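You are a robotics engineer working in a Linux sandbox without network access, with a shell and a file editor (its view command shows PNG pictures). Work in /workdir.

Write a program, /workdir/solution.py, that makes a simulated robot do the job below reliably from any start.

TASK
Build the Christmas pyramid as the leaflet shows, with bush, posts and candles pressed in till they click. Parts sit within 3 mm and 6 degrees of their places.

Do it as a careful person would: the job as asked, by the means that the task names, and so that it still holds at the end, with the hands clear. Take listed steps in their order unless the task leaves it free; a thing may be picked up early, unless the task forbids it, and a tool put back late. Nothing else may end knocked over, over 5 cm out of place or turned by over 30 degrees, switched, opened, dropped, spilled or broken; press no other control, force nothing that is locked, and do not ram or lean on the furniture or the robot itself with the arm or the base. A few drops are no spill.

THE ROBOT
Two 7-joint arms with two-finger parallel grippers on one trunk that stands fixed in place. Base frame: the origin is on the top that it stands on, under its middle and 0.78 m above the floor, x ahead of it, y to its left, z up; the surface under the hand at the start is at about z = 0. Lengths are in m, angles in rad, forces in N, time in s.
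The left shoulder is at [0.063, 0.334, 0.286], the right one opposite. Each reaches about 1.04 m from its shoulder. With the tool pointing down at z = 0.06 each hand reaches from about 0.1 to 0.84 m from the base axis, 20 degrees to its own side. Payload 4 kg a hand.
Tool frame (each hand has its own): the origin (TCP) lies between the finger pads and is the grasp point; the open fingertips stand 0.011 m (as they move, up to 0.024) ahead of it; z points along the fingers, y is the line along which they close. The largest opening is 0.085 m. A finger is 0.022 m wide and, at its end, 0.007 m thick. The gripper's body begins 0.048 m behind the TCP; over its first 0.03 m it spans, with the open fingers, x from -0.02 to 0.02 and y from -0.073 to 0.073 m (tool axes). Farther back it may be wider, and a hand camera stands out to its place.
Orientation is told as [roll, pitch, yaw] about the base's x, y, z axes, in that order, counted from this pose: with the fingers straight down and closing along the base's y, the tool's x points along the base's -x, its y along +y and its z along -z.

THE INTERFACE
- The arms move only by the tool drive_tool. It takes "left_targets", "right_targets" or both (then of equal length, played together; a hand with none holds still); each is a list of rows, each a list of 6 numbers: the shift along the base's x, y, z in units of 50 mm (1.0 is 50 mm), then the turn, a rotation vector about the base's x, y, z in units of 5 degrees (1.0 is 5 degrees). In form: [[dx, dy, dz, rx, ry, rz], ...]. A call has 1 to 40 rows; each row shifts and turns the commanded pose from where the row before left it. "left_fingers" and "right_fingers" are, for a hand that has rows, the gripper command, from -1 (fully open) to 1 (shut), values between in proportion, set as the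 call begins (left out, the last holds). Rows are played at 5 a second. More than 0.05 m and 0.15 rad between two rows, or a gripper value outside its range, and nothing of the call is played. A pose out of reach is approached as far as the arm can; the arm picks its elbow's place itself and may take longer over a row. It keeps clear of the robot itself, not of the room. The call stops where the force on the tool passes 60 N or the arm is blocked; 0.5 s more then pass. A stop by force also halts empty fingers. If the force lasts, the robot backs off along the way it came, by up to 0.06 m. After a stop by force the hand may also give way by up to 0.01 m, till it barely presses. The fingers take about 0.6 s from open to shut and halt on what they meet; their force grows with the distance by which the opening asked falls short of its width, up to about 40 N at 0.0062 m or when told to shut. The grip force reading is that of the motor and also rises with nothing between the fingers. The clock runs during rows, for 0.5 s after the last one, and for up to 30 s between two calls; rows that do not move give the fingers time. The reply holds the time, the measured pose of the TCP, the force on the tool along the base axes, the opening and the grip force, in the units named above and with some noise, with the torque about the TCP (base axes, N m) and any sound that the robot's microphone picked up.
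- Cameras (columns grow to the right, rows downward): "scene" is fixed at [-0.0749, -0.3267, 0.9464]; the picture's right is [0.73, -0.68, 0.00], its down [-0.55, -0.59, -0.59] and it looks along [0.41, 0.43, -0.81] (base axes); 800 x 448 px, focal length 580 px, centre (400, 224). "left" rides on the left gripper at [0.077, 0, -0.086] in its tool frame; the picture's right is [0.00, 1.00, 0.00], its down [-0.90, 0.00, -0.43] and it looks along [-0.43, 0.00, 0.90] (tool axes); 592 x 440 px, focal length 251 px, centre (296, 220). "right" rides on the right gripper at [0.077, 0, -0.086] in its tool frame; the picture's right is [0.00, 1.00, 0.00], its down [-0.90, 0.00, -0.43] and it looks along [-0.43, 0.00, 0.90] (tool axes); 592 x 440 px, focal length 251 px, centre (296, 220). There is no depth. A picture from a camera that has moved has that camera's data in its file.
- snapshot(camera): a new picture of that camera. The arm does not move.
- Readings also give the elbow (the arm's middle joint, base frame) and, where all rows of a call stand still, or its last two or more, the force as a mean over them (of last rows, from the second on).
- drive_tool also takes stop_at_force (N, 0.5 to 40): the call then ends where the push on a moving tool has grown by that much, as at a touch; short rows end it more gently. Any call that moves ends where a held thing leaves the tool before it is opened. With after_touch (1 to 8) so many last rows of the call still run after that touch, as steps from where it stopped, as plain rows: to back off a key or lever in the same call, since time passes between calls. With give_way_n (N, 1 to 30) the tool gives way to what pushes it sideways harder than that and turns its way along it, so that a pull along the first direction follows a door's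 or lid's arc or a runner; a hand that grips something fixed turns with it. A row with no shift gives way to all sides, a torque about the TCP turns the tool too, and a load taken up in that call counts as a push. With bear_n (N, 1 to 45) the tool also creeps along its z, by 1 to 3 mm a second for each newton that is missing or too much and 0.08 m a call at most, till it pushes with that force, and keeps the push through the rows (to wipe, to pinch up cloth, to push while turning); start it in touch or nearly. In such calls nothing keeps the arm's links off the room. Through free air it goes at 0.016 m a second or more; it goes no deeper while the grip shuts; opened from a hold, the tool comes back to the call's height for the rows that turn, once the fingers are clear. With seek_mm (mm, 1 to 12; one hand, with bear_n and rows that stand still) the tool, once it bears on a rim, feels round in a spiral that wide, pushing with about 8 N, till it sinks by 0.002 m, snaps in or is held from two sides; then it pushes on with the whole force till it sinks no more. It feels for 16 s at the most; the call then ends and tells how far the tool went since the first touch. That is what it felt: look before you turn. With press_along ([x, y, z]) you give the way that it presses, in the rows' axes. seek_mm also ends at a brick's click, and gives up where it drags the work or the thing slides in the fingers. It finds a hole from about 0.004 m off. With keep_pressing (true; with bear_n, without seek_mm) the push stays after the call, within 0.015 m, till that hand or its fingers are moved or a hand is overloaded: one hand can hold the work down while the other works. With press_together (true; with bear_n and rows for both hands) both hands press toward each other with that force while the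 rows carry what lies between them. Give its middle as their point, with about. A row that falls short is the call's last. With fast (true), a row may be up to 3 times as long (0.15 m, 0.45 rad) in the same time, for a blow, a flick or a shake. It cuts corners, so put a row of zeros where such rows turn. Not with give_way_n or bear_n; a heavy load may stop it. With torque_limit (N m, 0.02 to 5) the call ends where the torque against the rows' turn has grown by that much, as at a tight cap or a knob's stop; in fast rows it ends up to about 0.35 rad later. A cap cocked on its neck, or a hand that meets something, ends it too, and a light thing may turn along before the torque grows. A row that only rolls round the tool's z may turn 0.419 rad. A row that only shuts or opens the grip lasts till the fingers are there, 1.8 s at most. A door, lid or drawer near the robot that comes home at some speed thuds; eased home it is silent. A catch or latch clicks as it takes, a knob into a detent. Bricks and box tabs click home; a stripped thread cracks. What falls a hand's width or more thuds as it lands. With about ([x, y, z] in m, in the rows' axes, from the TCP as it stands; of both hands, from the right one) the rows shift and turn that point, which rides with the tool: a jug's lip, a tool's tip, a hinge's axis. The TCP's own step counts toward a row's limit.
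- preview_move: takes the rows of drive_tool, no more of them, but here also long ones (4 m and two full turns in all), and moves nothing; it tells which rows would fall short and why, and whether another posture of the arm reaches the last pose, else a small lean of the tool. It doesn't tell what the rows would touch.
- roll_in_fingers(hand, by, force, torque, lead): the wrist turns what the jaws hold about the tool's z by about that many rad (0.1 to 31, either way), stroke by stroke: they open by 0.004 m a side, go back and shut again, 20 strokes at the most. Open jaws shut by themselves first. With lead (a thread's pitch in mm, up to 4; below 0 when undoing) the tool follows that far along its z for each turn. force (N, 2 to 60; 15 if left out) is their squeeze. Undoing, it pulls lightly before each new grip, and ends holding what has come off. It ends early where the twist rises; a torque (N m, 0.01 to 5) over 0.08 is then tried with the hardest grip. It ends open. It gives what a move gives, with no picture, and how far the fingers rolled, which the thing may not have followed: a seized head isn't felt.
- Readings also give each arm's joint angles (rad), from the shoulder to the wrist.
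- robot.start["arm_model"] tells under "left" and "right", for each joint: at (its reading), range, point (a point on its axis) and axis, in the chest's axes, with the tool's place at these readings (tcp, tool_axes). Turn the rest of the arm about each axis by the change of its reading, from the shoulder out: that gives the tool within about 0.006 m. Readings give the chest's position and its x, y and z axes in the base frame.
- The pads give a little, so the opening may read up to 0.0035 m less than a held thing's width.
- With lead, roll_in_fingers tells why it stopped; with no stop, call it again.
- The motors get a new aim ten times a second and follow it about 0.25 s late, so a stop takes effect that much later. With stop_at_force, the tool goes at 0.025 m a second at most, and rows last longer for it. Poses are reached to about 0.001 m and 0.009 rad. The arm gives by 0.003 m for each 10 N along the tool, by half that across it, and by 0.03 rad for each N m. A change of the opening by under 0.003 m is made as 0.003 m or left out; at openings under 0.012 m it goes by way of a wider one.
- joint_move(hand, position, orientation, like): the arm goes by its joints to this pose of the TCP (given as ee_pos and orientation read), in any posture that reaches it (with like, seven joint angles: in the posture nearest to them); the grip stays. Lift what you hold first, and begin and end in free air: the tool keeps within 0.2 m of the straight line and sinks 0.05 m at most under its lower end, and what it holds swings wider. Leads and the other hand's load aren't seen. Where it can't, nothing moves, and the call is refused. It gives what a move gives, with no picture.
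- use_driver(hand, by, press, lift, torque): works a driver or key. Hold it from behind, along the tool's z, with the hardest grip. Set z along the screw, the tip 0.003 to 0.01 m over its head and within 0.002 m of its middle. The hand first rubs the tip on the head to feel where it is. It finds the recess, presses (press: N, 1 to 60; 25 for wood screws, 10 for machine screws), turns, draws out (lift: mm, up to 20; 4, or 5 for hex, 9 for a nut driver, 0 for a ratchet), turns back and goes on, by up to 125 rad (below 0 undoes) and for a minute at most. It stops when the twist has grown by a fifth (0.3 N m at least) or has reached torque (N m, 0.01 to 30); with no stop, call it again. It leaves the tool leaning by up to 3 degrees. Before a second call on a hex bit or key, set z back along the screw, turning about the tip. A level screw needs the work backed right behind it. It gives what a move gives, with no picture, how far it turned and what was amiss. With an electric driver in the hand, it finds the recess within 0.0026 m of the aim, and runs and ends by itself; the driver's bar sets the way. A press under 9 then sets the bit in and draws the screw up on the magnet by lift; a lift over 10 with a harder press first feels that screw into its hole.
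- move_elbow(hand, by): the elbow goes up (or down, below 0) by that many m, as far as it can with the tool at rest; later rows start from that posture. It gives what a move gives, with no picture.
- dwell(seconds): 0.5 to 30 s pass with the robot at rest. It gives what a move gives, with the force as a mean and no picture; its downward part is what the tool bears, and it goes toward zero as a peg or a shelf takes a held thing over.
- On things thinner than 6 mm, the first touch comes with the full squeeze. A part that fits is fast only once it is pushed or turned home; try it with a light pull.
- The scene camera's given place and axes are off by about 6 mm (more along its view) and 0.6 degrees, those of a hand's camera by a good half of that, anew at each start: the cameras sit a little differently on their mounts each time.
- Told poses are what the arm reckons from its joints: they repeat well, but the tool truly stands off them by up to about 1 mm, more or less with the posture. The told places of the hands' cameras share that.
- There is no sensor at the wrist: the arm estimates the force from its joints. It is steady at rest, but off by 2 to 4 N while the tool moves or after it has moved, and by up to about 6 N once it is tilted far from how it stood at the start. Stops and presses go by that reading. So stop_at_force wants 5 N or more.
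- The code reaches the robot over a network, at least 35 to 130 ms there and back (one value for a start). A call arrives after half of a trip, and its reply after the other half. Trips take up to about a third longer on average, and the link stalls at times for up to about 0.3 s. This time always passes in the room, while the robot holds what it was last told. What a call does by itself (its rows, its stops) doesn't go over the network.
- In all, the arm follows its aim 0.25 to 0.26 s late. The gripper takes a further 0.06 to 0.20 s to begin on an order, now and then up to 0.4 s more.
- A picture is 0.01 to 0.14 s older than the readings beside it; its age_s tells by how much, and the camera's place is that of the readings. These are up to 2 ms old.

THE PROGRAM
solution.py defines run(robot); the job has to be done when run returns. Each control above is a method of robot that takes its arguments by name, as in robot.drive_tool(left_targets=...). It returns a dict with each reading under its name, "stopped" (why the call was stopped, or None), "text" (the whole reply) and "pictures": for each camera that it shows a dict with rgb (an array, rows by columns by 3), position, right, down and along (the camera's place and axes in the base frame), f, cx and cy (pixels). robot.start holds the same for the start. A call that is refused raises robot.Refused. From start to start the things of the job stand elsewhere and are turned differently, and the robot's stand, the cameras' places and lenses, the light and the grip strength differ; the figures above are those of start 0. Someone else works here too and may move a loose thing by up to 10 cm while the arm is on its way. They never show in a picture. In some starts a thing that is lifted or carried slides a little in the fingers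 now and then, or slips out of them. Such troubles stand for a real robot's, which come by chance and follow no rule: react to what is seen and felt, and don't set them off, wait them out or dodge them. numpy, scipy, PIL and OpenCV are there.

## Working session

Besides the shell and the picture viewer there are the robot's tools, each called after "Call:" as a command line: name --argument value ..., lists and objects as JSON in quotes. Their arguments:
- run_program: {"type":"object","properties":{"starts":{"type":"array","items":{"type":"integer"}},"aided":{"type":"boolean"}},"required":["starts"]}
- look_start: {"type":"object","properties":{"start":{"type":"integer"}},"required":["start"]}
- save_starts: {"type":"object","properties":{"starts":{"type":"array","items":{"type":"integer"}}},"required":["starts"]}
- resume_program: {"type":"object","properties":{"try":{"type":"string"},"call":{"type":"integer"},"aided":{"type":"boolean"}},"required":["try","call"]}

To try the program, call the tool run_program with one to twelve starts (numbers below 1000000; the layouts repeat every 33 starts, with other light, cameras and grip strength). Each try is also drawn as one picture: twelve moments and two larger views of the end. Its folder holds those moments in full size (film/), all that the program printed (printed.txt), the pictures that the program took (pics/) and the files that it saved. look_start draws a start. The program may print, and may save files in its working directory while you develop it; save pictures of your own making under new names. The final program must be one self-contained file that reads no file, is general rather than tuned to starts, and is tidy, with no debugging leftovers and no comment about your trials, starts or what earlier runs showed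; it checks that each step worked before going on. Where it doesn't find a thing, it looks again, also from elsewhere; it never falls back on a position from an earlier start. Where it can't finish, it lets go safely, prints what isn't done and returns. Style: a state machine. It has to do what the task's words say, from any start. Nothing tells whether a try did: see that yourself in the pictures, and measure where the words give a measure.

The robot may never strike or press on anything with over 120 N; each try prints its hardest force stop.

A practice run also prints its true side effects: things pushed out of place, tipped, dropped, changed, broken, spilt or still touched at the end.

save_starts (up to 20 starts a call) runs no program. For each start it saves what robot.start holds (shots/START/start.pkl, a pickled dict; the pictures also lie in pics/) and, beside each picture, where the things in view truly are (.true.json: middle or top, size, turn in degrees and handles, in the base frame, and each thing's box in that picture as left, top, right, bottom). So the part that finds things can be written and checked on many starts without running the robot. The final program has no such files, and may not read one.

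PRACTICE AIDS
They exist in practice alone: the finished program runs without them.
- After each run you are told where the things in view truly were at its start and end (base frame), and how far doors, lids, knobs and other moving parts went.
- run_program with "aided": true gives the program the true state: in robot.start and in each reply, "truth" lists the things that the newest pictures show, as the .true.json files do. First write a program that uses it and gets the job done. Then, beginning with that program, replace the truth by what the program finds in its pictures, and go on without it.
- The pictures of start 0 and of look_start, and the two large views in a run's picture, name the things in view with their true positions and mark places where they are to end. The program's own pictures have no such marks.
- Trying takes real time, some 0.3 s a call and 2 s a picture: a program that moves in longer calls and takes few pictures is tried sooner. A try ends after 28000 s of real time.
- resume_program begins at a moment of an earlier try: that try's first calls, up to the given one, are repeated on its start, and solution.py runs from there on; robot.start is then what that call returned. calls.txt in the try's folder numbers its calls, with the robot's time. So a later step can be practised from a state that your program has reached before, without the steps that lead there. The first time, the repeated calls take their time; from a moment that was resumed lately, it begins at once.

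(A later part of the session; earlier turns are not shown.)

```bash
cd /workdir; cat src/10_geometry.py src/20_arm.py src/30_shapes.py src/40_parts.py src/45_gripper.py
```

```text
import enum
import functools
import itertools
import math
from dataclasses import dataclass, field

import cv2
import numpy as np
from scipy import ndimage
from scipy.spatial.transform import Rotation

MM = 0.001
DEG = math.pi / 180
X, Y, Z = np.eye(3)
HANDS = ("left", "right")
DOWN = np.diag([-1.0, 1.0, -1.0])


# ---------------------------------------------------------------- rigid motions

def unit(v):
    v = np.asarray(v, float)
    return v / np.maximum(np.linalg.norm(v, axis=-1, keepdims=True), 1e-12)


def wrap(angle, period=2 * math.pi):
    return (angle + period / 2) % period - period / 2


def turn(vector):
    """Rotation matrix of a rotation vector."""
    return cv2.Rodrigues(np.asarray(vector, float).reshape(3, 1))[0]


def rotvec(matrix):
    return Rotation.from_matrix(matrix[:3, :3]).as_rotvec()


def pose(position=(0, 0, 0), rotation=None):
    out = np.eye(4)
    out[:3, 3] = position
    if rotation is not None:
        out[:3, :3] = rotation
    return out


def inverse(t):
    return pose(-t[:3, :3].T @ t[:3, 3], t[:3, :3].T)


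def carry(t, points):
    return np.asarray(points) @ t[:3, :3].T + t[:3, 3]


def shifted(t, by):
    return pose(t[:3, 3] + by, t[:3, :3])


def between(a, b, share):
    return pose(a[:3, 3] + share * (b[:3, 3] - a[:3, 3]),
                turn(share * rotvec(b[:3, :3] @ a[:3, :3].T)) @ a[:3, :3])


def gap(a, b):
    """Distance and angle from one pose to another."""
    cosine = (np.trace(b[:3, :3] @ a[:3, :3].T) - 1) / 2
    return float(np.linalg.norm(b[:3, 3] - a[:3, 3])), math.acos(min(1.0, max(-1.0, cosine)))


def swing(a, b):
    """The least rotation that takes direction a to direction b."""
    axis = np.cross(a, b)
    if np.linalg.norm(axis) < 1e-9:
        axis = 1e-12 * np.cross(a, X if abs(a[0]) < 0.9 else Y)
    return turn(axis / np.linalg.norm(axis) * math.atan2(np.linalg.norm(axis), np.dot(a, b)))


def yaw_of(t):
    return math.atan2(t[1, 0] - t[0, 1], t[0, 0] + t[1, 1])


def lean_of(t):
    return math.acos(min(1.0, max(-1.0, t[2, 2])))


def tool_turn(yaw=0.0, pitch=0.0, roll=0.0):
    """Tool orientation; a positive pitch lifts the camera's side."""
    return turn(Z * yaw) @ turn(Y * pitch) @ turn(X * roll) @ DOWN


# ---------------------------------------------------------------- arm kinematics

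def spin_z(a):
    c, s, zero = np.cos(a), np.sin(a), np.zeros_like(a)
    return np.stack([c, -s, zero, s, c, zero, zero, zero, zero + 1], -1).reshape(*np.shape(a), 3, 3)


def spin_y(a):
    c, s, zero = np.cos(a), np.sin(a), np.zeros_like(a)
    return np.stack([c, zero, s, zero, zero + 1, zero, -s, zero, c], -1).reshape(*np.shape(a), 3, 3)


class Kinematics:
    """An arm with a ball shoulder, an elbow and a ball wrist, sized from the robot's arm model."""

    SWIVELS = np.linspace(-1.2, 1.2, 13)

    def __init__(self, model, chest):
        now, points, axes = np.eye(4), [], []
        for at, point, axis in zip(model["at"], model["point"], model["axis"]):
            points.append(carry(now, point))
            axes.append(now[:3, :3] @ axis)
            back = turn(-at * unit(axis))
            now = now @ pose(point - back @ point, back)
        tcp = carry(now, model["tcp"])
        self.sign = np.sign([a[1] + a[2] for a in axes])
        self.shoulder = np.array([points[0][0], points[0][1], points[1][2]]) + chest
        self.upper = points[3][2] - points[1][2]
        self.fore = points[5][2] - points[3][2]
        self.hand = tcp[2] - points[5][2]
        self.rest = now[:3, :3] @ np.array(model["tool_axes"]).T
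        self.low, self.high = np.array(model["range"]).T

    def forward(self, joints):
        """Elbow, wrist and tool pose at these joint angles."""
        q = np.asarray(joints) * self.sign
        r = spin_z(q[0]) @ spin_y(q[1])
        elbow = self.shoulder + self.upper * r[:, 2]
        r = r @ spin_z(q[2]) @ spin_y(q[3])
        wrist = elbow + self.fore * r[:, 2]
        r = r @ spin_z(q[4]) @ spin_y(q[5]) @ spin_z(q[6])
        return elbow, wrist, pose(wrist + self.hand * r[:, 2], r @ self.rest)

    def postures(self, tool, swivels=SWIVELS):
        """Joint angles that reach a tool pose, and their costs (infinite beyond the limits)."""
        wrist = tool[:3, 3] - self.hand * tool[:3, 2]
        line = wrist - self.shoulder
        span = np.linalg.norm(line)
        bend = (span ** 2 - self.upper ** 2 - self.fore ** 2) / (2 * self.upper * self.fore)
        if abs(bend) > 0.97:
            return np.zeros((1, 7)), np.array([np.inf])
        line = line / span
        rise = math.acos((self.upper ** 2 + span ** 2 - self.fore ** 2) / (2 * self.upper * span))
        up = unit(Z - line * line[2])
        swivel = np.tile(swivels, 4)
        back = np.repeat([1.0, 1.0, -1.0, -1.0], len(swivels))
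        flip = np.repeat([1.0, -1.0, 1.0, -1.0], len(swivels))
        upper = math.cos(rise) * line + math.sin(rise) * (
            np.outer(np.cos(swivel), up) + np.outer(np.sin(swivel), np.cross(line, up)))
        q1 = np.arctan2(back * upper[:, 1], back * upper[:, 0])
        q2 = back * np.arccos(upper[:, 2])
        r = spin_z(q1) @ spin_y(q2)
        fore = np.einsum("nji,nj->ni", r, wrist - self.shoulder - self.upper * upper)
        q3 = np.arctan2(fore[:, 1], fore[:, 0])
        q4 = np.full_like(q1, math.acos(bend))
        r = (r @ spin_z(q3) @ spin_y(q4)).transpose(0, 2, 1) @ tool[:3, :3] @ self.rest.T
        q5 = np.arctan2(flip * r[:, 1, 2], flip * r[:, 0, 2])
        q6 = flip * np.arccos(np.clip(r[:, 2, 2], -1, 1))
        q7 = np.arctan2(flip * r[:, 2, 1], -flip * r[:, 2, 0])
        q = np.stack([q1, q2, q3, q4, q5, q6, q7], 1) * self.sign
        room = np.minimum(q - self.low, self.high - q)
        room[:, 3] *= 3
        cost = (swivel ** 2 + 0.15 * q3 ** 2 + 0.1 * q5 ** 2
                + 8 * (np.maximum(0, 0.5 - room) ** 2).sum(1) + 12 * np.maximum(0, 0.45 - abs(q6)) ** 2)
        return q, np.where(room.min(1) > 0.12, cost, np.inf)

    def best(self, tool):
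        q, cost = self.postures(tool)
        return q[cost.argmin()], float(cost.min())

    def nearest(self, tool, joints):
        """The posture for a tool pose that lies next to these joint angles, if there is one."""
        q, cost = self.postures(tool)
        change = np.where(np.isfinite(cost), np.linalg.norm(q - joints, axis=1), np.inf)
        return q[change.argmin()] if change.min() < 1.8 else None

# ---------------------------------------------------------------- solids

SIDES = 16


def circle(count):
    angle = np.arange(count) * 2 * math.pi / count
    return np.stack([np.cos(angle), np.sin(angle), 0 * angle], 1)


def steps(length, spacing):
    count = max(1, round(length / spacing))
    return (np.arange(count) + 0.5) / count


class Round:
    """A cylinder or cone along z, perhaps bored; sizes in mm."""

    def __init__(self, paint, z0, z1, r0, r1=None, bore=0.0, at=(0, 0), rims=(True, True)):
        self.paint, self.rims = paint, rims
        self.z0, self.z1, self.r0, self.bore = z0 * MM, z1 * MM, r0 * MM, bore * MM
        self.r1 = self.r0 if r1 is None else r1 * MM
        self.at = np.array([at[0], at[1], 0.0]) * MM
        self.slope = (self.r0 - self.r1) / (self.z1 - self.z0)

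    def planes(self):
        side = circle(SIDES) + self.slope * Z
        reach = side @ self.at + self.r0 * math.cos(math.pi / SIDES) + self.slope * self.z0
        norm = math.hypot(1, self.slope)
        return np.r_[side / norm, [Z, -Z]], np.r_[reach / norm, self.z1, -self.z0]

    def edges(self, spacing):
        """Rows of point, tangent and the normals of the two faces that meet there."""
        for z, radius, face, drawn in ((self.z0, self.r0, -Z, self.rims[0]), (self.z1, self.r1, Z, self.rims[1])):
            for r, bored in ((radius, False), (self.bore, True)):
                if drawn and r > 1.2 * MM:
                    out = circle(int(np.clip(2 * math.pi * r / spacing, 10, 90)))
                    flat = np.tile(face, (len(out), 1))
                    yield np.stack([self.at + z * Z + r * out, np.cross(Z, out), flat,
                                    flat if bored else unit(out + self.slope * Z)], 1)

    def flanks(self, spacing):
        """Rows of axis point, radius and slope, from which the outline is found for any eye."""
        share = steps(self.z1 - self.z0, spacing)
        return np.c_[self.at + np.outer(self.z0 + share * (self.z1 - self.z0), Z),
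                     self.r0 + share * (self.r1 - self.r0), np.full(len(share), self.slope)]

    def skin(self, spacing):
        levels = np.linspace(0, 1, 2 + int((self.z1 - self.z0) / spacing))
        rings = [(self.z0 + s * (self.z1 - self.z0), self.r0 + s * (self.r1 - self.r0)) for s in levels]
        rings += [(self.z1, r) for r in np.arange(self.r1 - spacing, self.bore, -spacing)]
        return np.concatenate([self.at + z * Z + r * circle(6 + int(2 * math.pi * r / spacing)) for z, r in rings])


class Prism:
    """A convex outline (counterclockwise) drawn up along the z of a frame; sizes in mm."""

    def __init__(self, paint, outline, z0, z1, frame=None, hole=None):
        self.paint, self.z0, self.z1 = paint, z0 * MM, z1 * MM
        self.frame = np.eye(4) if frame is None else frame
        self.outline = np.c_[np.array(outline) * MM, np.zeros(len(outline))]
        self.hole = None if hole is None else np.c_[np.array(hole) * MM, np.zeros(len(hole))]
        self.out = np.cross(unit(np.roll(self.outline, -1, 0) - self.outline), Z)

    def planes(self):
        normals = np.r_[self.out, [Z, -Z]] @ self.frame[:3, :3].T
        return normals, np.r_[(self.out * self.outline).sum(1), self.z1, -self.z0] + normals @ self.frame[:3, 3]

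    def edges(self, spacing):
        lines = []
        for i, (a, b) in enumerate(zip(self.outline, np.roll(self.outline, -1, 0))):
            lines += [(a + self.z0 * Z, b + self.z0 * Z, -Z, self.out[i]),
                      (a + self.z1 * Z, b + self.z1 * Z, Z, self.out[i])]
            if self.z1 - self.z0 > 4 * MM:
                lines.append((a + self.z0 * Z, a + self.z1 * Z, self.out[i - 1], self.out[i]))
        if self.hole is not None:
            lines += [(a + self.z1 * Z, b + self.z1 * Z, Z, Z) for a, b in zip(self.hole, np.roll(self.hole, -1, 0))]
        for a, b, n1, n2 in lines:
            points = carry(self.frame, a + np.outer(steps(np.linalg.norm(b - a), spacing), b - a))
            rest = np.array([unit(b - a), n1, n2]) @ self.frame[:3, :3].T
            yield np.concatenate([points[:, None], np.tile(rest, (len(points), 1, 1))], 1)

    def flanks(self, spacing):
        return np.zeros((0, 5))

    def skin(self, spacing):
        middle = self.outline.mean(0)
        rim = np.concatenate([np.linspace(a, b, 1 + int(np.linalg.norm(b - a) / spacing), endpoint=False)
                              for a, b in zip(self.outline, np.roll(self.outline, -1, 0))])
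        levels = np.linspace(self.z0, self.z1, 2 + int((self.z1 - self.z0) / spacing))
        inner = middle + (rim[::2] - middle) * 0.4 + self.z1 * Z
        return carry(self.frame, np.concatenate([rim + z * Z for z in levels] + [inner]))


def rect(x0, x1, y0, y1):
    return [(x0, y0), (x1, y0), (x1, y1), (x0, y1)]


class Shape:
    """A rigid thing made of convex solids."""

    def __init__(self, solids, spacing=2.0, paint=None):
        self.solids, spacing = solids, spacing * MM
        edges = [(e, s.paint) for s in solids for e in s.edges(spacing)]
        flanks = [(s.flanks(spacing), s.paint) for s in solids]
        self.edges = np.concatenate([e for e, _ in edges])
        self.flanks = np.concatenate([f for f, _ in flanks])
        self.paints = np.array([p for rows, p in edges + flanks + flanks for _ in rows])
        self.palette, counts = np.unique(self.paints, return_counts=True)
        self.main_paint = paint or self.palette[counts.argmax()]
        planes = [s.planes() for s in solids]
        self.normals = np.concatenate([n for n, _ in planes])
        self.reaches = np.concatenate([r for _, r in planes])
        self.firsts = np.cumsum([0] + [len(r) for _, r in planes[:-1]])
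        self.skin = np.concatenate([s.skin(5 * MM) for s in solids])
        self.middle = (self.skin.min(0) + self.skin.max(0)) / 2
        self.radius = np.linalg.norm(self.skin - self.middle, axis=1).max()

    def distance(self, points):
        """A lower bound of each point's distance from the shape; negative inside."""
        return np.maximum.reduceat(points @ self.normals.T - self.reaches, self.firsts, 1).min(1)

    def hides(self, points, eye):
        """Whether the shape stands between each point and the eye."""
        ray = eye - points
        depth = self.reaches - 0.15 * MM - points @ self.normals.T
        rate = ray @ self.normals.T
        cross = depth / np.where(abs(rate) < 1e-12, 1e-12, rate)
        enter = np.maximum.reduceat(np.where(rate < -1e-12, cross, 0), self.firsts, 1)
        leave = np.minimum.reduceat(np.where(rate < -1e-12, 1, cross), self.firsts, 1)
        return (np.maximum(enter, 0) < np.minimum(leave, 1)).any(1)

    def contour(self, eye):
        """Edge points that an eye sees, with tangents, outward directions (zero on creases) and paints."""
        point, tangent, n1, n2 = self.edges.transpose(1, 0, 2)
        front1, front2 = ((eye - point) * n1).sum(1) > 0, ((eye - point) * n2).sum(1) > 0
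        points, tangents, seen = [point], [tangent], [front1 | front2]
        outward = [(n1 + n2) * (front1 != front2)[:, None]]
        axis, radius, slope = self.flanks[:, :3], self.flanks[:, 3], self.flanks[:, 4]
        look = eye - axis
        cosine = (radius - slope * look[:, 2]) / np.maximum(np.hypot(look[:, 0], look[:, 1]), 1e-9)
        for side in (-1, 1):
            angle = np.arctan2(look[:, 1], look[:, 0]) + side * np.arccos(np.clip(cosine, -1, 1))
            out = np.stack([np.cos(angle), np.sin(angle), 0 * angle], 1)
            points.append(axis + radius[:, None] * out)
            tangents.append(unit(Z - slope[:, None] * out))
            outward.append(out + slope[:, None] * Z)
            seen.append(abs(cosine) < 1)
        points, keep = np.concatenate(points), np.flatnonzero(np.concatenate(seen))
        keep = keep[~self.hides(points[keep], eye)]
        return points[keep], np.concatenate(tangents)[keep], np.concatenate(outward)[keep], self.paints[keep]

# ---------------------------------------------------------------- the kit (sizes in mm, origin under the middle)

POST_SOCKETS = [(0, 68), (0, -68)]
CANDLE_CUPS = [(69.4, 54.2), (69.4, -54.2), (-69.4, 54.2), (-69.4, -54.2)]
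SPRUCE_RINGS = [tuple(36 * c[:2]) for c in circle(3)]
VANE_SOCKETS = [pose(20 * MM * c, turn(Z * k * 60 * DEG)) for k, c in enumerate(circle(6))]
BLADE = [(29.8, 11.2), (88, 21.2), (93.7, 19.7), (98, 15.7), (100, 10.5)]


@dataclass(eq=False)
class Kind:
    name: str
    shape: Shape
    count: int
    folds: int                  # turns about z that look alike; 0 for a round thing
    rests: tuple = ((0, 0),)    # roll and pitch in degrees at which it can lie on a level top

    def turns(self, round_steps=24):
        count = self.folds or round_steps
        return [pose(rotation=turn(Z * k * 2 * math.pi / count)) for k in range(count)]


FOOT = Kind("foot", Shape(
    [Round("brass", 0, 5.7, 110, rims=(False, True)), Round("dark", 5.7, 20, 108, 105, rims=(False, True)),
     Round("dark", 20, 28, 14.5, bore=10.1)]
    + [Round("wood", 20, 30, 11.6, bore=4.9, at=at) for at in POST_SOCKETS]
    + [Round("brass", 20, 31, 9.6, bore=6.9, at=at) for at in CANDLE_CUPS]
    + [Round("brass", 20, 22, 11.5, 16.5, at=at, rims=(False, True)) for at in CANDLE_CUPS], 2.5, "dark"), 1, 2)
BUSH = Kind("bush", Shape([Round("brass", 0, 23, 9.9, bore=3.8)], 1.5), 1, 0, ((0, 0), (0, 90)))
SPINDLE = Kind("spindle", Shape([Round("steel", 0, 152.5, 3.55), Round("steel", 23, 26, 9),
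                                 Round("steel", 152.5, 176, 2.4)], 1.5), 1, 0, ((0, 0), (0, 92.5)))
TURNTABLE = Kind("turntable", Shape(
    [Round("white", 0, 6.3, 52), Round("wood", 6.3, 28, 10, bore=3.9)]
    + [Round("wood", 6.3, 12, 12.5, bore=9.2, at=at) for at in SPRUCE_RINGS], 2, "white"), 1, 3)
SPRUCE = Kind("spruce", Shape([Round("dark", 0, 13, 8.4), Round("green", 13, 26, 12.6, 8.3),
                               Round("green", 26, 39, 11.2, 5.6), Round("green", 39, 58, 8.3, 0.6)], 1.5),
              3, 0, ((0, 0), (0, 97)))
POST = Kind("post", Shape([Round("wood", 0, 9, 4.6), Round("wood", 9, 125.5, 7.5), Round("wood", 125.5, 132, 8.5),
                           Round("wood", 132, 147, 3.2)]), 2, 0, ((0, 0), (0, 90)))
BEAM = Kind("beam", Shape([Prism("dark", rect(-85, 85, -13, 13), 0, 11)]
                          + [Round("dark", 10, 11, r, at=(x, 0), rims=(False, True))
                             for x, r in ((-68, 3.8), (0, 4.5), (68, 3.8))]), 1, 2)
CANDLE = Kind("candle", Shape([Round("red", 0, 62.5, 6.6), Round("red", 62.5, 70, 6.6, 1.5, rims=(False, False))], 1.5),
              4, 0, ((0, 0), (0, 90)))
HUB = Kind("hub", Shape(
    [Round("red", 0, 6, 29), Round("red", 6, 36, 8.6, bore=3.0)]
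    + [Prism("red", rect(-7.4, 7.4, -6.4, 6.4), 6, 18, frame, rect(-5.3, 5.3, -4.25, 4.25)) for frame in VANE_SOCKETS],
    1.5), 1, 6)
VANE = Kind("vane", Shape(
    [Prism("wood", rect(-5, 5, -3.9, 3.9), 0, 13), Prism("wood", rect(-5, 35.7, -3.95, 3.95), 13, 24.1),
     Prism("wood", [(x, -y) for x, y in BLADE] + BLADE[::-1], -0.7, 0.7, pose((0, 0, 19.3 * MM), turn(X * 30 * DEG)))],
    1.5), 6, 1, ((0, 2.5), (-32, 11), (-50, 4), (-68, 0), (-87, -8), (150, 0)))
VANE_HOLDER = Kind("vane holder", Shape([Prism("wood", rect(-8.2, 8.2, -7.4, 7.4), 0, 12, None, rect(-5.2, 5.2, -4.2, 4.2))],
                                        1.5), 6, 2)
STANDS = {SPINDLE: Round("wood", 0, 16, 12), POST: Round("wood", 0, 9, 12), CANDLE: Round("wood", 0, 7, 11.6)}


def stood(kind):
    """A slim part together with the stand that it comes in."""
    return Kind(kind.name, Shape(kind.shape.solids + [STANDS[kind]], 2, kind.shape.main_paint), kind.count, 0)

# ---------------------------------------------------------------- the hand (tool frame)

LENS = pose((0.0768, 0.0, -0.0858), np.array([[0, -0.9026, -0.4305], [1, 0, 0], [0, -0.4305, 0.9026]]))
WIDEST = 0.085
SIDEWAYS = pose(rotation=np.array([Y, Z, X]).T)


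def fingertip(opening):
    """How far the fingertips stand ahead of the TCP."""
    return math.sqrt(0.0565 ** 2 - (opening / 2 - 0.005) ** 2) - 0.0322


def bar(a, b, radius):
    """The outline of a link between two pivots."""
    along = unit(np.subtract(b, a)) * radius
    side = np.array([-along[1], along[0]])
    corners = [(-1, -0.5), (-0.5, -1), (0.5, -1), (1, -0.5), (1, 0.5), (0.5, 1), (-0.5, 1), (-1, 0.5)]
    return [(b if u > 0 else a) + u * along + v * side for u, v in corners]


@functools.cache
def hand_solids(half):
    """The fingers, the body and the camera, with the pads `half` mm from the middle."""
    tip = fingertip(2 * half * MM) / MM
    bend = math.acos((half - 5) / 56.5) - math.acos(37.5 / 56.5) - 0.13
    crank = (30.6 + 31.8 * math.cos(bend), -83.1 + 31.8 * math.sin(bend))
    outer, inner = (half + 25.7, tip - 51), (half + 7.8, tip - 44.6)
    fingers = []
    for frame in (SIDEWAYS, pose(rotation=turn(Z * math.pi)) @ SIDEWAYS):
        fingers += [Prism("pad", rect(half, half + 7.5, tip - 38, tip), -11, 11, frame),
                    Prism("pad", [(half + 7, tip - 48), outer, (half + 12, tip - 24), (half + 7, tip - 18)], -8, 8, frame),
                    Prism("pad", bar(crank, outer, 7), -13.5, 13.5, frame),
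                    Prism("pad", bar((12.7, -76.6), inner, 6), -19.5, 19.5, frame)]
    body = [Prism("pad", rect(-20, 20, -38, 38), -80, -62), Prism("pad", rect(-31, 31, -40, 40), -100, -78),
            Round("pad", -145, -100, 40), Round("pad", -240, -145, 48), Round("pad", -350, -240, 60)]
    camera = [Prism("pad", rect(-22, 22, -16, 16), -27, 3, LENS), Prism("pad", rect(30, 70, -10, 10), -125, -100),
              Prism("pad", rect(-58, -25, -20, 20), -118, -74)]
    return fingers, body, camera


@functools.cache
def hand_shape(half):
    return Shape(sum(hand_solids(half), []), 8)


def half_mm(opening):
    return round(min(opening, WIDEST) / (2 * MM))


@functools.cache
def jaws_shape(half):
    """The part of the hand that its own camera sees."""
    fingers, body, _ = hand_solids(half)
    return Shape(fingers + body[:2], 8)
```

```bash
cd /workdir; cat src/50_vision.py src/55_calibrate.py src/58_search.py
```

```text
# ---------------------------------------------------------------- pictures

def sample(image, points):
    """The image's values at an array of (column, row) places, interpolated."""
    flat = np.ascontiguousarray(points, np.float32).reshape(len(points), -1, 2)
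    values = cv2.remap(image, flat, None, cv2.INTER_LINEAR, borderMode=cv2.BORDER_REPLICATE)
    return values.reshape(*points.shape[:-1], *image.shape[2:])


# Ranges of log(red / green), log(green / blue) and log(brightness) for each paint.
PAINTS = {
    "mat": ((-0.10, 0.02), (0.15, 0.27), (3.3, 5.2)),
    "dark": ((0.27, 0.55), (0.12, 0.42), (3.0, 4.8)),
    "wood": ((0.17, 0.32), (0.32, 0.50), (4.2, 5.6)),
    "white": ((0.0, 0.18), (0.02, 0.20), (4.9, 5.6)),
    "steel": ((0.05, 0.22), (0.0, 0.30), (3.5, 5.6)),
    "brass": ((0.0, 0.36), (0.62, 2.0), (2.8, 5.6)),
    "green": ((-0.9, -0.28), (0.3, 0.8), (2.8, 4.8)),
    "red": ((0.62, 2.5), (0.0, 0.5), (2.8, 5.2)),
}
HEADINGS = 8


def tones(rgb):
    level = np.log(rgb + np.float32(4))
    return np.stack([level[..., 0] - level[..., 1], level[..., 1] - level[..., 2],
                     np.log(rgb.mean(-1, dtype=np.float32) + 4)], -1)


class Mount:
    """Where a hand's camera truly sits relative to its told place, and its colour cast."""

    def __init__(self):
        self.error = np.eye(4)
        self.cast = np.zeros(3, np.float32)


class View:
    """One picture of a hand's camera."""

    TINTS = np.array([[1 / 3, 1 / 3, 1 / 3], [1.3, -1.3, 0], [0.6, 0.6, -1.2]], np.float32)

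    def __init__(self, picture, mount, opening):
        self.rgb, self.mount = np.asarray(picture["rgb"]), mount
        u, _, vt = np.linalg.svd(np.array([picture["right"], picture["down"], picture["along"]]).T)
        self.told = pose(picture["position"], u @ vt)
        self.tool = self.told @ inverse(LENS)
        self.focal, self.centre = picture["f"], np.array([picture["cx"], picture["cy"]]) - 0.5
        self.tints = (32 * cv2.GaussianBlur(self.rgb.astype(np.float32), (0, 0), 0.6) @ self.TINTS.T).astype(np.int16)
        self.free = self.clear_of_hand(opening)

    @property
    def camera(self):
        return self.told @ self.mount.error

    def clear_of_hand(self, opening):
        mask = np.ones(self.rgb.shape[:2], np.uint8)
        for solid in jaws_shape(half_mm(opening)).solids:
            seen = carry(inverse(LENS @ self.mount.error), solid.skin(8 * MM))
            seen = seen[seen[:, 2] > 0.01]
            hull = cv2.convexHull((self.centre + self.focal * seen[:, :2] / seen[:, 2:]).round().astype(np.int32))
            cv2.fillConvexPoly(mask, hull, 0)
        mask[[0, -1]] = mask[:, [0, -1]] = 0
        return cv2.erode(mask, np.ones((5, 5), np.uint8))

    def project(self, points):
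        seen = carry(inverse(self.camera), points)
        depth = seen[..., 2:]
        return np.where(depth > 0.01, self.centre + self.focal * seen[..., :2] / np.maximum(depth, 0.01), -9.0)

    def lookup(self, image, pixels):
        """The nearest values of an image; its border stands for all that lies outside."""
        columns = np.clip(pixels[..., 0] + 0.5, 0, image.shape[1] - 1).astype(np.intp)
        rows = np.clip(pixels[..., 1] + 0.5, 0, image.shape[0] - 1).astype(np.intp)
        return image[rows, columns]

    def shows(self, points):
        return self.lookup(self.free, self.project(points)) > 0

    def likeness(self, paint, rgb):
        """How well colours agree with a paint, from 0 to 1."""
        low, high = np.array(PAINTS[paint], np.float32).T
        tone = tones(rgb) - self.mount.cast
        off = np.maximum(0, np.maximum(low - tone, tone - high)) / np.float32([0.04, 0.05, 0.15])
        return np.exp(-0.5 * (off ** 2).sum(-1))

    def evidence(self, paint):
        """For each heading, a half-size map of how near an edge of that heading lies beside this paint."""
        tints = self.tints / np.float32(32)
        dx, dy = (cv2.Sobel(tints, -1, *order, scale=1 / 8) for order in ((1, 0), (0, 1)))
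        xx, xy, yy = (cv2.blur(np.einsum("ijk,ijk->ij", a, b), (3, 3)) for a, b in ((dx, dx), (dx, dy), (dy, dy)))
        power = np.hypot(xx - yy, 2 * xy) * 100 / np.maximum(tints[..., 0], 25)
        painted = self.likeness(paint, cv2.blur(self.rgb, (2, 2)))
        strength = power / (power + 4.0 ** 2) * (0.15 + 0.85 * cv2.dilate(painted, np.ones((5, 5))))
        heading, maps = np.arctan2(2 * xy, xx - yy), []
        for k in range(HEADINGS):
            level = strength * np.maximum(0, np.cos(heading - k * 2 * math.pi / HEADINGS)) ** 2
            level = cv2.GaussianBlur(cv2.dilate(level, np.ones((3, 3))), (0, 0), 1.0)
            maps.append(np.where(self.free > 0, level, 0.35)[::2, ::2])
        maps = np.pad(np.array(maps)[:, 1:-1, 1:-1], ((0, 0), (1, 1), (1, 1)), constant_values=0.35)
        return (255 * maps).astype(np.uint8)

    def contour(self, shape, place, others=()):
        """The part of a shape's contour that this picture shows, in the shape's own frame."""
        eye = self.camera[:3, 3]
        rows = shape.contour(carry(inverse(place), eye))
        points = carry(place, rows[0])
        keep = self.shows(points)
        middle = carry(place, shape.middle)
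        for other, where, *in_hand in others:
            where = self.tool @ where if in_hand else where
            centre = carry(where, other.middle)
            share = np.clip((centre - eye) @ (middle - eye) / ((middle - eye) @ (middle - eye)), 0, 1)
            if np.linalg.norm(eye + share * (middle - eye) - centre) < other.radius + shape.radius:
                back = inverse(where)
                keep[keep] = ~other.hides(carry(back, points[keep]), carry(back, eye))
        return [r[keep] for r in rows]

    def across(self, points, tangents):
        """Pixels of edge points, the edges' normals in the picture, and the pixels that a metre of edge covers."""
        pixels = self.project(points)
        along = (self.project(points + 1e-4 * tangents) - pixels) / 1e-4
        length = np.linalg.norm(along, axis=1)
        return pixels, np.c_[along[:, 1], -along[:, 0]] / np.maximum(length, 1e-9)[:, None], length

    def edges_near(self, pixels, normals, reach):
        """Offsets and strengths (0 to 1) of the picture's edges along each normal."""
        offsets = np.arange(-reach - 1.5, reach + 1.6, 0.5)
        line = pixels[:, None] + offsets[:, None] * normals[:, None]
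        side = np.c_[-normals[:, 1], normals[:, 0]][:, None]
        before, level, after = (sample(self.tints, line + k * side) / np.float32(32) for k in (-1, 0, 1))
        level = (before + level + after) / 3
        scale = np.sqrt(np.maximum(level[:, 1:-1, 0], 25) / 100)
        change = np.linalg.norm(level[:, 2:] - level[:, :-2], axis=2) / scale
        sideways = np.linalg.norm(after - before, axis=2)[:, 1:-1] / (2 * scale)
        low, top, high = change[:, :-2], change[:, 1:-1], change[:, 2:]
        peak = (top > low) & (top >= high) & (sideways[:, 1:-1] < 0.6 * top)
        exact = offsets[2:-2] + 0.25 * (high - low) / np.maximum(2 * top - low - high, 1e-6)
        return exact, np.where(peak, top ** 2 / (top ** 2 + 5.0 ** 2), 0)

    def match(self, points, tangents, slack):
        """For each edge point: its offset from the likeliest edge, a weight, and the offset's gradient in space."""
        pixels, normals, length = self.across(points, tangents)
        offsets, strengths = self.edges_near(pixels, normals, math.ceil(2.5 * slack))
        likely = strengths * np.exp(-0.5 * (np.minimum(abs(offsets), 50) / slack) ** 2)
        rows, best = np.arange(len(points)), likely.argmax(1)
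        camera = self.camera
        seen = carry(inverse(camera), points)
        gradient = self.focal / seen[:, 2:] * np.c_[normals, -(normals * seen[:, :2]).sum(1) / seen[:, 2]]
        share = np.minimum(1, length * MM)
        return np.clip(offsets[rows, best], -50, 50), likely[rows, best], share, gradient @ camera[:3, :3].T


@dataclass
class Fit:
    place: np.ndarray
    score: float
    count: float


def nudge(place, step, pivot):
    """A pose moved by a shift and by a turn about a point."""
    rotation = turn(step[3:])
    return pose(pivot + step[:3] + rotation @ (place[:3, 3] - pivot), rotation @ place[:3, :3])


def refine(shape, start, views, spread, others=(), slacks=(3, 2.5, 2, 1.5, 1.2, 1, 0.8, 0.8), axes=None, pivot=None):
    """Fits a shape's pose to the edges in the views.

    spread: how far the pose may be from the start, as three shifts and three turns along `axes`.
    """
    pivot = shape.middle if pivot is None else pivot
    frame = np.kron(np.eye(2), np.eye(3) if axes is None else axes)
    prior = frame @ np.diag(1 / np.asarray(spread, float) ** 2) @ frame.T
    place, score, count = start, 0.0, 0.0
    for index, slack in enumerate(slacks):
        if index % 3 == 0:
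            contours = [v.contour(shape, place, others) for v in views]
        centre = carry(place, pivot)
        off = np.r_[centre - carry(start, pivot), rotvec(place @ inverse(start))]
        normal, right, score, count = prior.copy(), -prior @ off, 0.0, 0.0
        for view, (points, tangents, _, _) in zip(views, contours):
            if len(points) < 6:
                continue
            points = carry(place, points)
            offset, likely, share, gradient = view.match(points, tangents @ place[:3, :3].T, slack)
            rows = np.c_[gradient, np.cross(points - centre, gradient)]
            weight = likely * share / max(1.0, share.sum() / 150)
            normal += rows.T @ (rows * weight[:, None])
            right += rows.T @ (offset * weight)
            score, count = score + likely @ share, count + share.sum()
        place = nudge(place, np.linalg.solve(normal, right), centre)
    return Fit(place, score / max(count, 10.0), count)


def calibrate(mount, views, shape, start):
    """Fits a camera's mount together with the pose of a thing that it saw from several sides."""
    place, size = start, 12 + 6 * len(views)
    spread = np.r_[[6 * MM] * 3, [0.6 * DEG] * 3, [20 * MM] * 3, 0.2 * DEG, 0.2 * DEG, 10 * DEG,
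                   np.tile([0.3 * MM] * 3 + [0.0005] * 3, len(views))]
    sway = np.zeros((len(views), 6))
    for slack in (7, 6, 5, 4, 4, 3, 3, 2, 2, 1.5, 1.5, 1, 1, 1, 0.8, 0.8, 0.8):
        off = np.r_[mount.error[:3, 3], rotvec(mount.error), place[:3, 3] - start[:3, 3],
                    rotvec(place @ inverse(start)), sway.ravel()]
        normal, right = np.diag(1 / spread ** 2), -off / spread ** 2
        for i, view in enumerate(views):
            seen = nudge(place, sway[i], place[:3, 3])
            points, tangents, _, _ = view.contour(shape, seen)
            points, camera = carry(seen, points), view.camera
            offset, likely, share, gradient = view.match(points, tangents @ seen[:3, :3].T, slack)
            rows = np.zeros((len(points), size))
            rows[:, :3] = -gradient @ camera[:3, :3]
            rows[:, 3:6] = -np.cross(points - camera[:3, 3], gradient) @ camera[:3, :3]
            rows[:, 6:12] = rows[:, 12 + 6 * i:18 + 6 * i] = np.c_[gradient, np.cross(points - place[:3, 3], gradient)]
            normal += rows.T @ (rows * (likely * share)[:, None])
            right += rows.T @ (offset * likely * share)
        step = np.linalg.solve(normal, right)
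        mount.error = mount.error @ pose(step[:3], turn(step[3:6]))
        place, sway = nudge(place, step[6:12], place[:3, 3]), sway + step[12:].reshape(-1, 6)
    return place


# ---------------------------------------------------------------- finding parts

TILE = 0.048
SHIFTS = np.array([(x, y, 0) for x in np.arange(-22, 23, 4) for y in np.arange(-22, 23, 4)], np.float32) * MM


def laid(shape, rotation, spot):
    """The pose of a shape turned this way, with its middle over a spot and its lowest point on it."""
    height = (shape.skin @ rotation[2]).min()
    return pose(spot - (rotation @ shape.middle) * (1, 1, 0) - height * Z, rotation)


@functools.cache
def lies(kind):
    """Each way in which a part can lie at the origin, finely enough for a first match."""
    out = []
    for roll, pitch in kind.rests:
        upright = (roll, pitch) == (0, 0)
        span = 2 * math.pi / (max(kind.folds, 1) if upright else 1)
        count = 1 if upright and not kind.folds else math.ceil(span * min(kind.shape.radius, 0.09) / (7 * MM))
        out += [laid(kind.shape, turn(Z * span * k / count) @ turn(Y * pitch * DEG) @ turn(X * roll * DEG), np.zeros(3))
                for k in range(count)]
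    return np.array(out)


@functools.cache
def sketch(shape, direction):
    """A few contour points, with tangents and paints, as seen from about this direction."""
    look = unit(direction)
    points, tangents, _, paints = shape.contour(shape.middle + 0.3 * look)
    length = np.cumsum(np.linalg.norm(np.cross(tangents, look), axis=1))
    picks = np.searchsorted(length, steps(40, 1) * length[-1])
    return points[picks], tangents[picks], np.searchsorted(shape.palette, paints[picks])


def tile_scores(kind, view, maps, spot):
    """How well the picture's edges agree with each lie at each shift round a spot."""
    places, camera = lies(kind), view.camera
    turns, origins = places[:, :3, :3], places[:, :3, 3] + spot
    looks = unit(np.einsum("hji,hj->hi", turns, camera[:3, 3] - origins) - kind.shape.middle)
    points, tangents, paints = map(np.array, zip(*(sketch(kind.shape, tuple(d)) for d in (4 * looks).round())))
    seen = (points @ turns.transpose(0, 2, 1) + (origins - camera[:3, 3])[:, None]) @ camera[:3, :3]
    along = tangents @ turns.transpose(0, 2, 1) @ camera[:3, :3]
    along = along[..., :2] - seen[..., :2] * along[..., 2:] / np.maximum(seen[..., 2:], 0.01)
    heading = (np.arctan2(along[..., 0], -along[..., 1]) * HEADINGS / math.pi).round().astype(np.int32) % HEADINGS
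    x, y, z = (seen[..., k, None].astype(np.float32) + (SHIFTS @ camera[:3, k]).astype(np.float32) for k in range(3))
    scale = np.float32(view.focal / 2) / np.maximum(z, np.float32(0.01))
    height, width = maps.shape[2:]
    columns = np.clip(x * scale + np.float32(view.centre[0] / 2 + 0.5), 0, width - 1).astype(np.int32)
    rows = np.clip(y * scale + np.float32(view.centre[1] / 2 + 0.5), 0, height - 1).astype(np.int32)
    layer = ((paints * HEADINGS + heading) * height).astype(np.int32)
    return maps.take((layer[..., None] + rows) * width + columns).mean(1, dtype=np.float32) / 255


def painted(shape, place, views, others=()):
    """How well the colours on a shape's visible skin agree with its paints."""
    found = [np.zeros(0)]
    for view in views:
        points, _, outward, paints = view.contour(shape, place, others)
        rim = outward.any(1)
        pixels = view.project(carry(place, points[rim]))
        inward = unit(pixels - view.project(carry(place, points[rim] + 1e-4 * outward[rim])))
        colours = view.lookup(view.rgb, pixels + 2 * inward)
        found += [view.likeness(paint, colours[paints[rim] == paint]) for paint in shape.palette]
    found = np.concatenate(found)
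    return float(found.sum() / max(len(found), 10))


def nearest_views(views, point, count):
    return sorted((v for v in views if v.shows(point)), key=lambda v: np.linalg.norm(v.camera[:3, 3] - point))[:count]


def locate(kind, start, views, floor, others=()):
    """Fits a loose part from a rough pose; it counts as lying level where that fits as well."""
    shape, slacks = kind.shape, (4, 3, 3, 2, 2, 1.5, 1.2, 1, 0.8)
    fit = refine(shape, start, views, [6 * MM] * 3 + [12 * DEG] * 3, others, slacks)
    if (0, 0) in kind.rests and lean_of(fit.place) < 20 * DEG:
        spot = carry(fit.place, shape.middle)
        upright = pose((*spot[:2], floor(spot)), swing(fit.place[:3, 2], Z) @ fit.place[:3, :3])
        level = refine(shape, upright, views, [4 * MM, 4 * MM, 0.7 * MM, 0.1 * DEG, 0.1 * DEG, 6 * DEG], others, slacks[3:])
        if level.score > fit.score - 0.02:
            fit = level
    fit.score *= 0.5 + 0.5 * min(1.0, painted(shape, fit.place, views, others) / 0.7)
    return fit


def overlap(shape, place, other, where):
    """Whether two shapes would stand in each other."""
    if np.linalg.norm(carry(place, shape.middle) - carry(where, other.middle)) > shape.radius + other.radius:
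        return False
    points = carry(inverse(where) @ place, shape.skin[::3])
    return (other.distance(points) < 2 * MM).mean() > 0.25


def search(kind, views, box, floor, others=(), count=1):
    """The best fits for a kind of part within a box (x0, x1, y0, y1) on the table, best first."""
    shape, maps, guesses = kind.shape, {}, []
    for x, y in itertools.product(np.arange(box[0] + TILE / 2, box[1] + TILE / 2, TILE),
                                  np.arange(box[2] + TILE / 2, box[3] + TILE / 2, TILE)):
        spot = np.array([x, y, np.mean([floor((x + dx, y + dy)) for dx, dy, _ in SHIFTS[::13]])])
        near = nearest_views(views, spot + 0.015 * Z, 3)
        probes = spot + np.concatenate([1.5 * SHIFTS + z * Z for z in (0.008, 0.024)])
        if not near or np.mean([v.likeness(shape.main_paint, v.lookup(v.rgb, v.project(probes))) for v in near], 0).max() < 0.6:
            continue
        for view in near:
            if view not in maps:
                maps[view] = np.array([view.evidence(paint) for paint in shape.palette])
        scores = np.mean([tile_scores(kind, view, maps[view], spot) for view in near], 0)
        for lie in np.argsort(-scores.max(1))[:3]:
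            guesses.append((scores[lie].max(), shifted(lies(kind)[lie], spot + SHIFTS[scores[lie].argmax()])))
    fits, tried = [], 0
    for score, place in sorted(guesses, key=lambda guess: -guess[0]):
        if score < 0.3 or tried >= 12 + 9 * count:
            break
        if not any(overlap(shape, place, *other) for other in others):
            fits.append(locate(kind, place, nearest_views(views, carry(place, shape.middle), 4), floor, others))
            tried += 1
    best = []
    for fit in sorted(fits, key=lambda fit: -fit.score):
        if not any(overlap(shape, fit.place, *other) for other in [*others, *((shape, b.place) for b in best)]):
            best.append(fit)
    return best


def find_mat(views, foot):
    """The mat under the foot, as a shape and its pose."""
    cell, size = 3 * MM, 400
    grid = foot[:3, 3] + cell * np.stack(np.broadcast_arrays(*(np.ogrid[:size, :size]), size / 2), -1) - cell * size / 2
    votes, counts = np.zeros((2, size, size))
    for view in views:
        shown = view.shows(grid)
        votes += shown * view.likeness("mat", view.lookup(view.rgb, view.project(grid)))
        counts += shown
    green = cv2.morphologyEx((votes > 0.55 * np.maximum(counts, 1)).astype(np.uint8), cv2.MORPH_OPEN, np.ones((7, 7)))
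    labels, _ = ndimage.label(green | (np.linalg.norm(grid - foot[:3, 3], axis=2) < 0.14))
    points = grid[labels == labels[size // 2, size // 2]][:, :2]
    (x, y), (length, width), angle = cv2.minAreaRect((points / MM).astype(np.float32))
    slab = Shape([Prism("mat", rect(-length / 2, length / 2, -width / 2, width / 2), -20, 0)], 50)
    return slab, pose((x * MM, y * MM, foot[2, 3]), turn(Z * angle * DEG))
```

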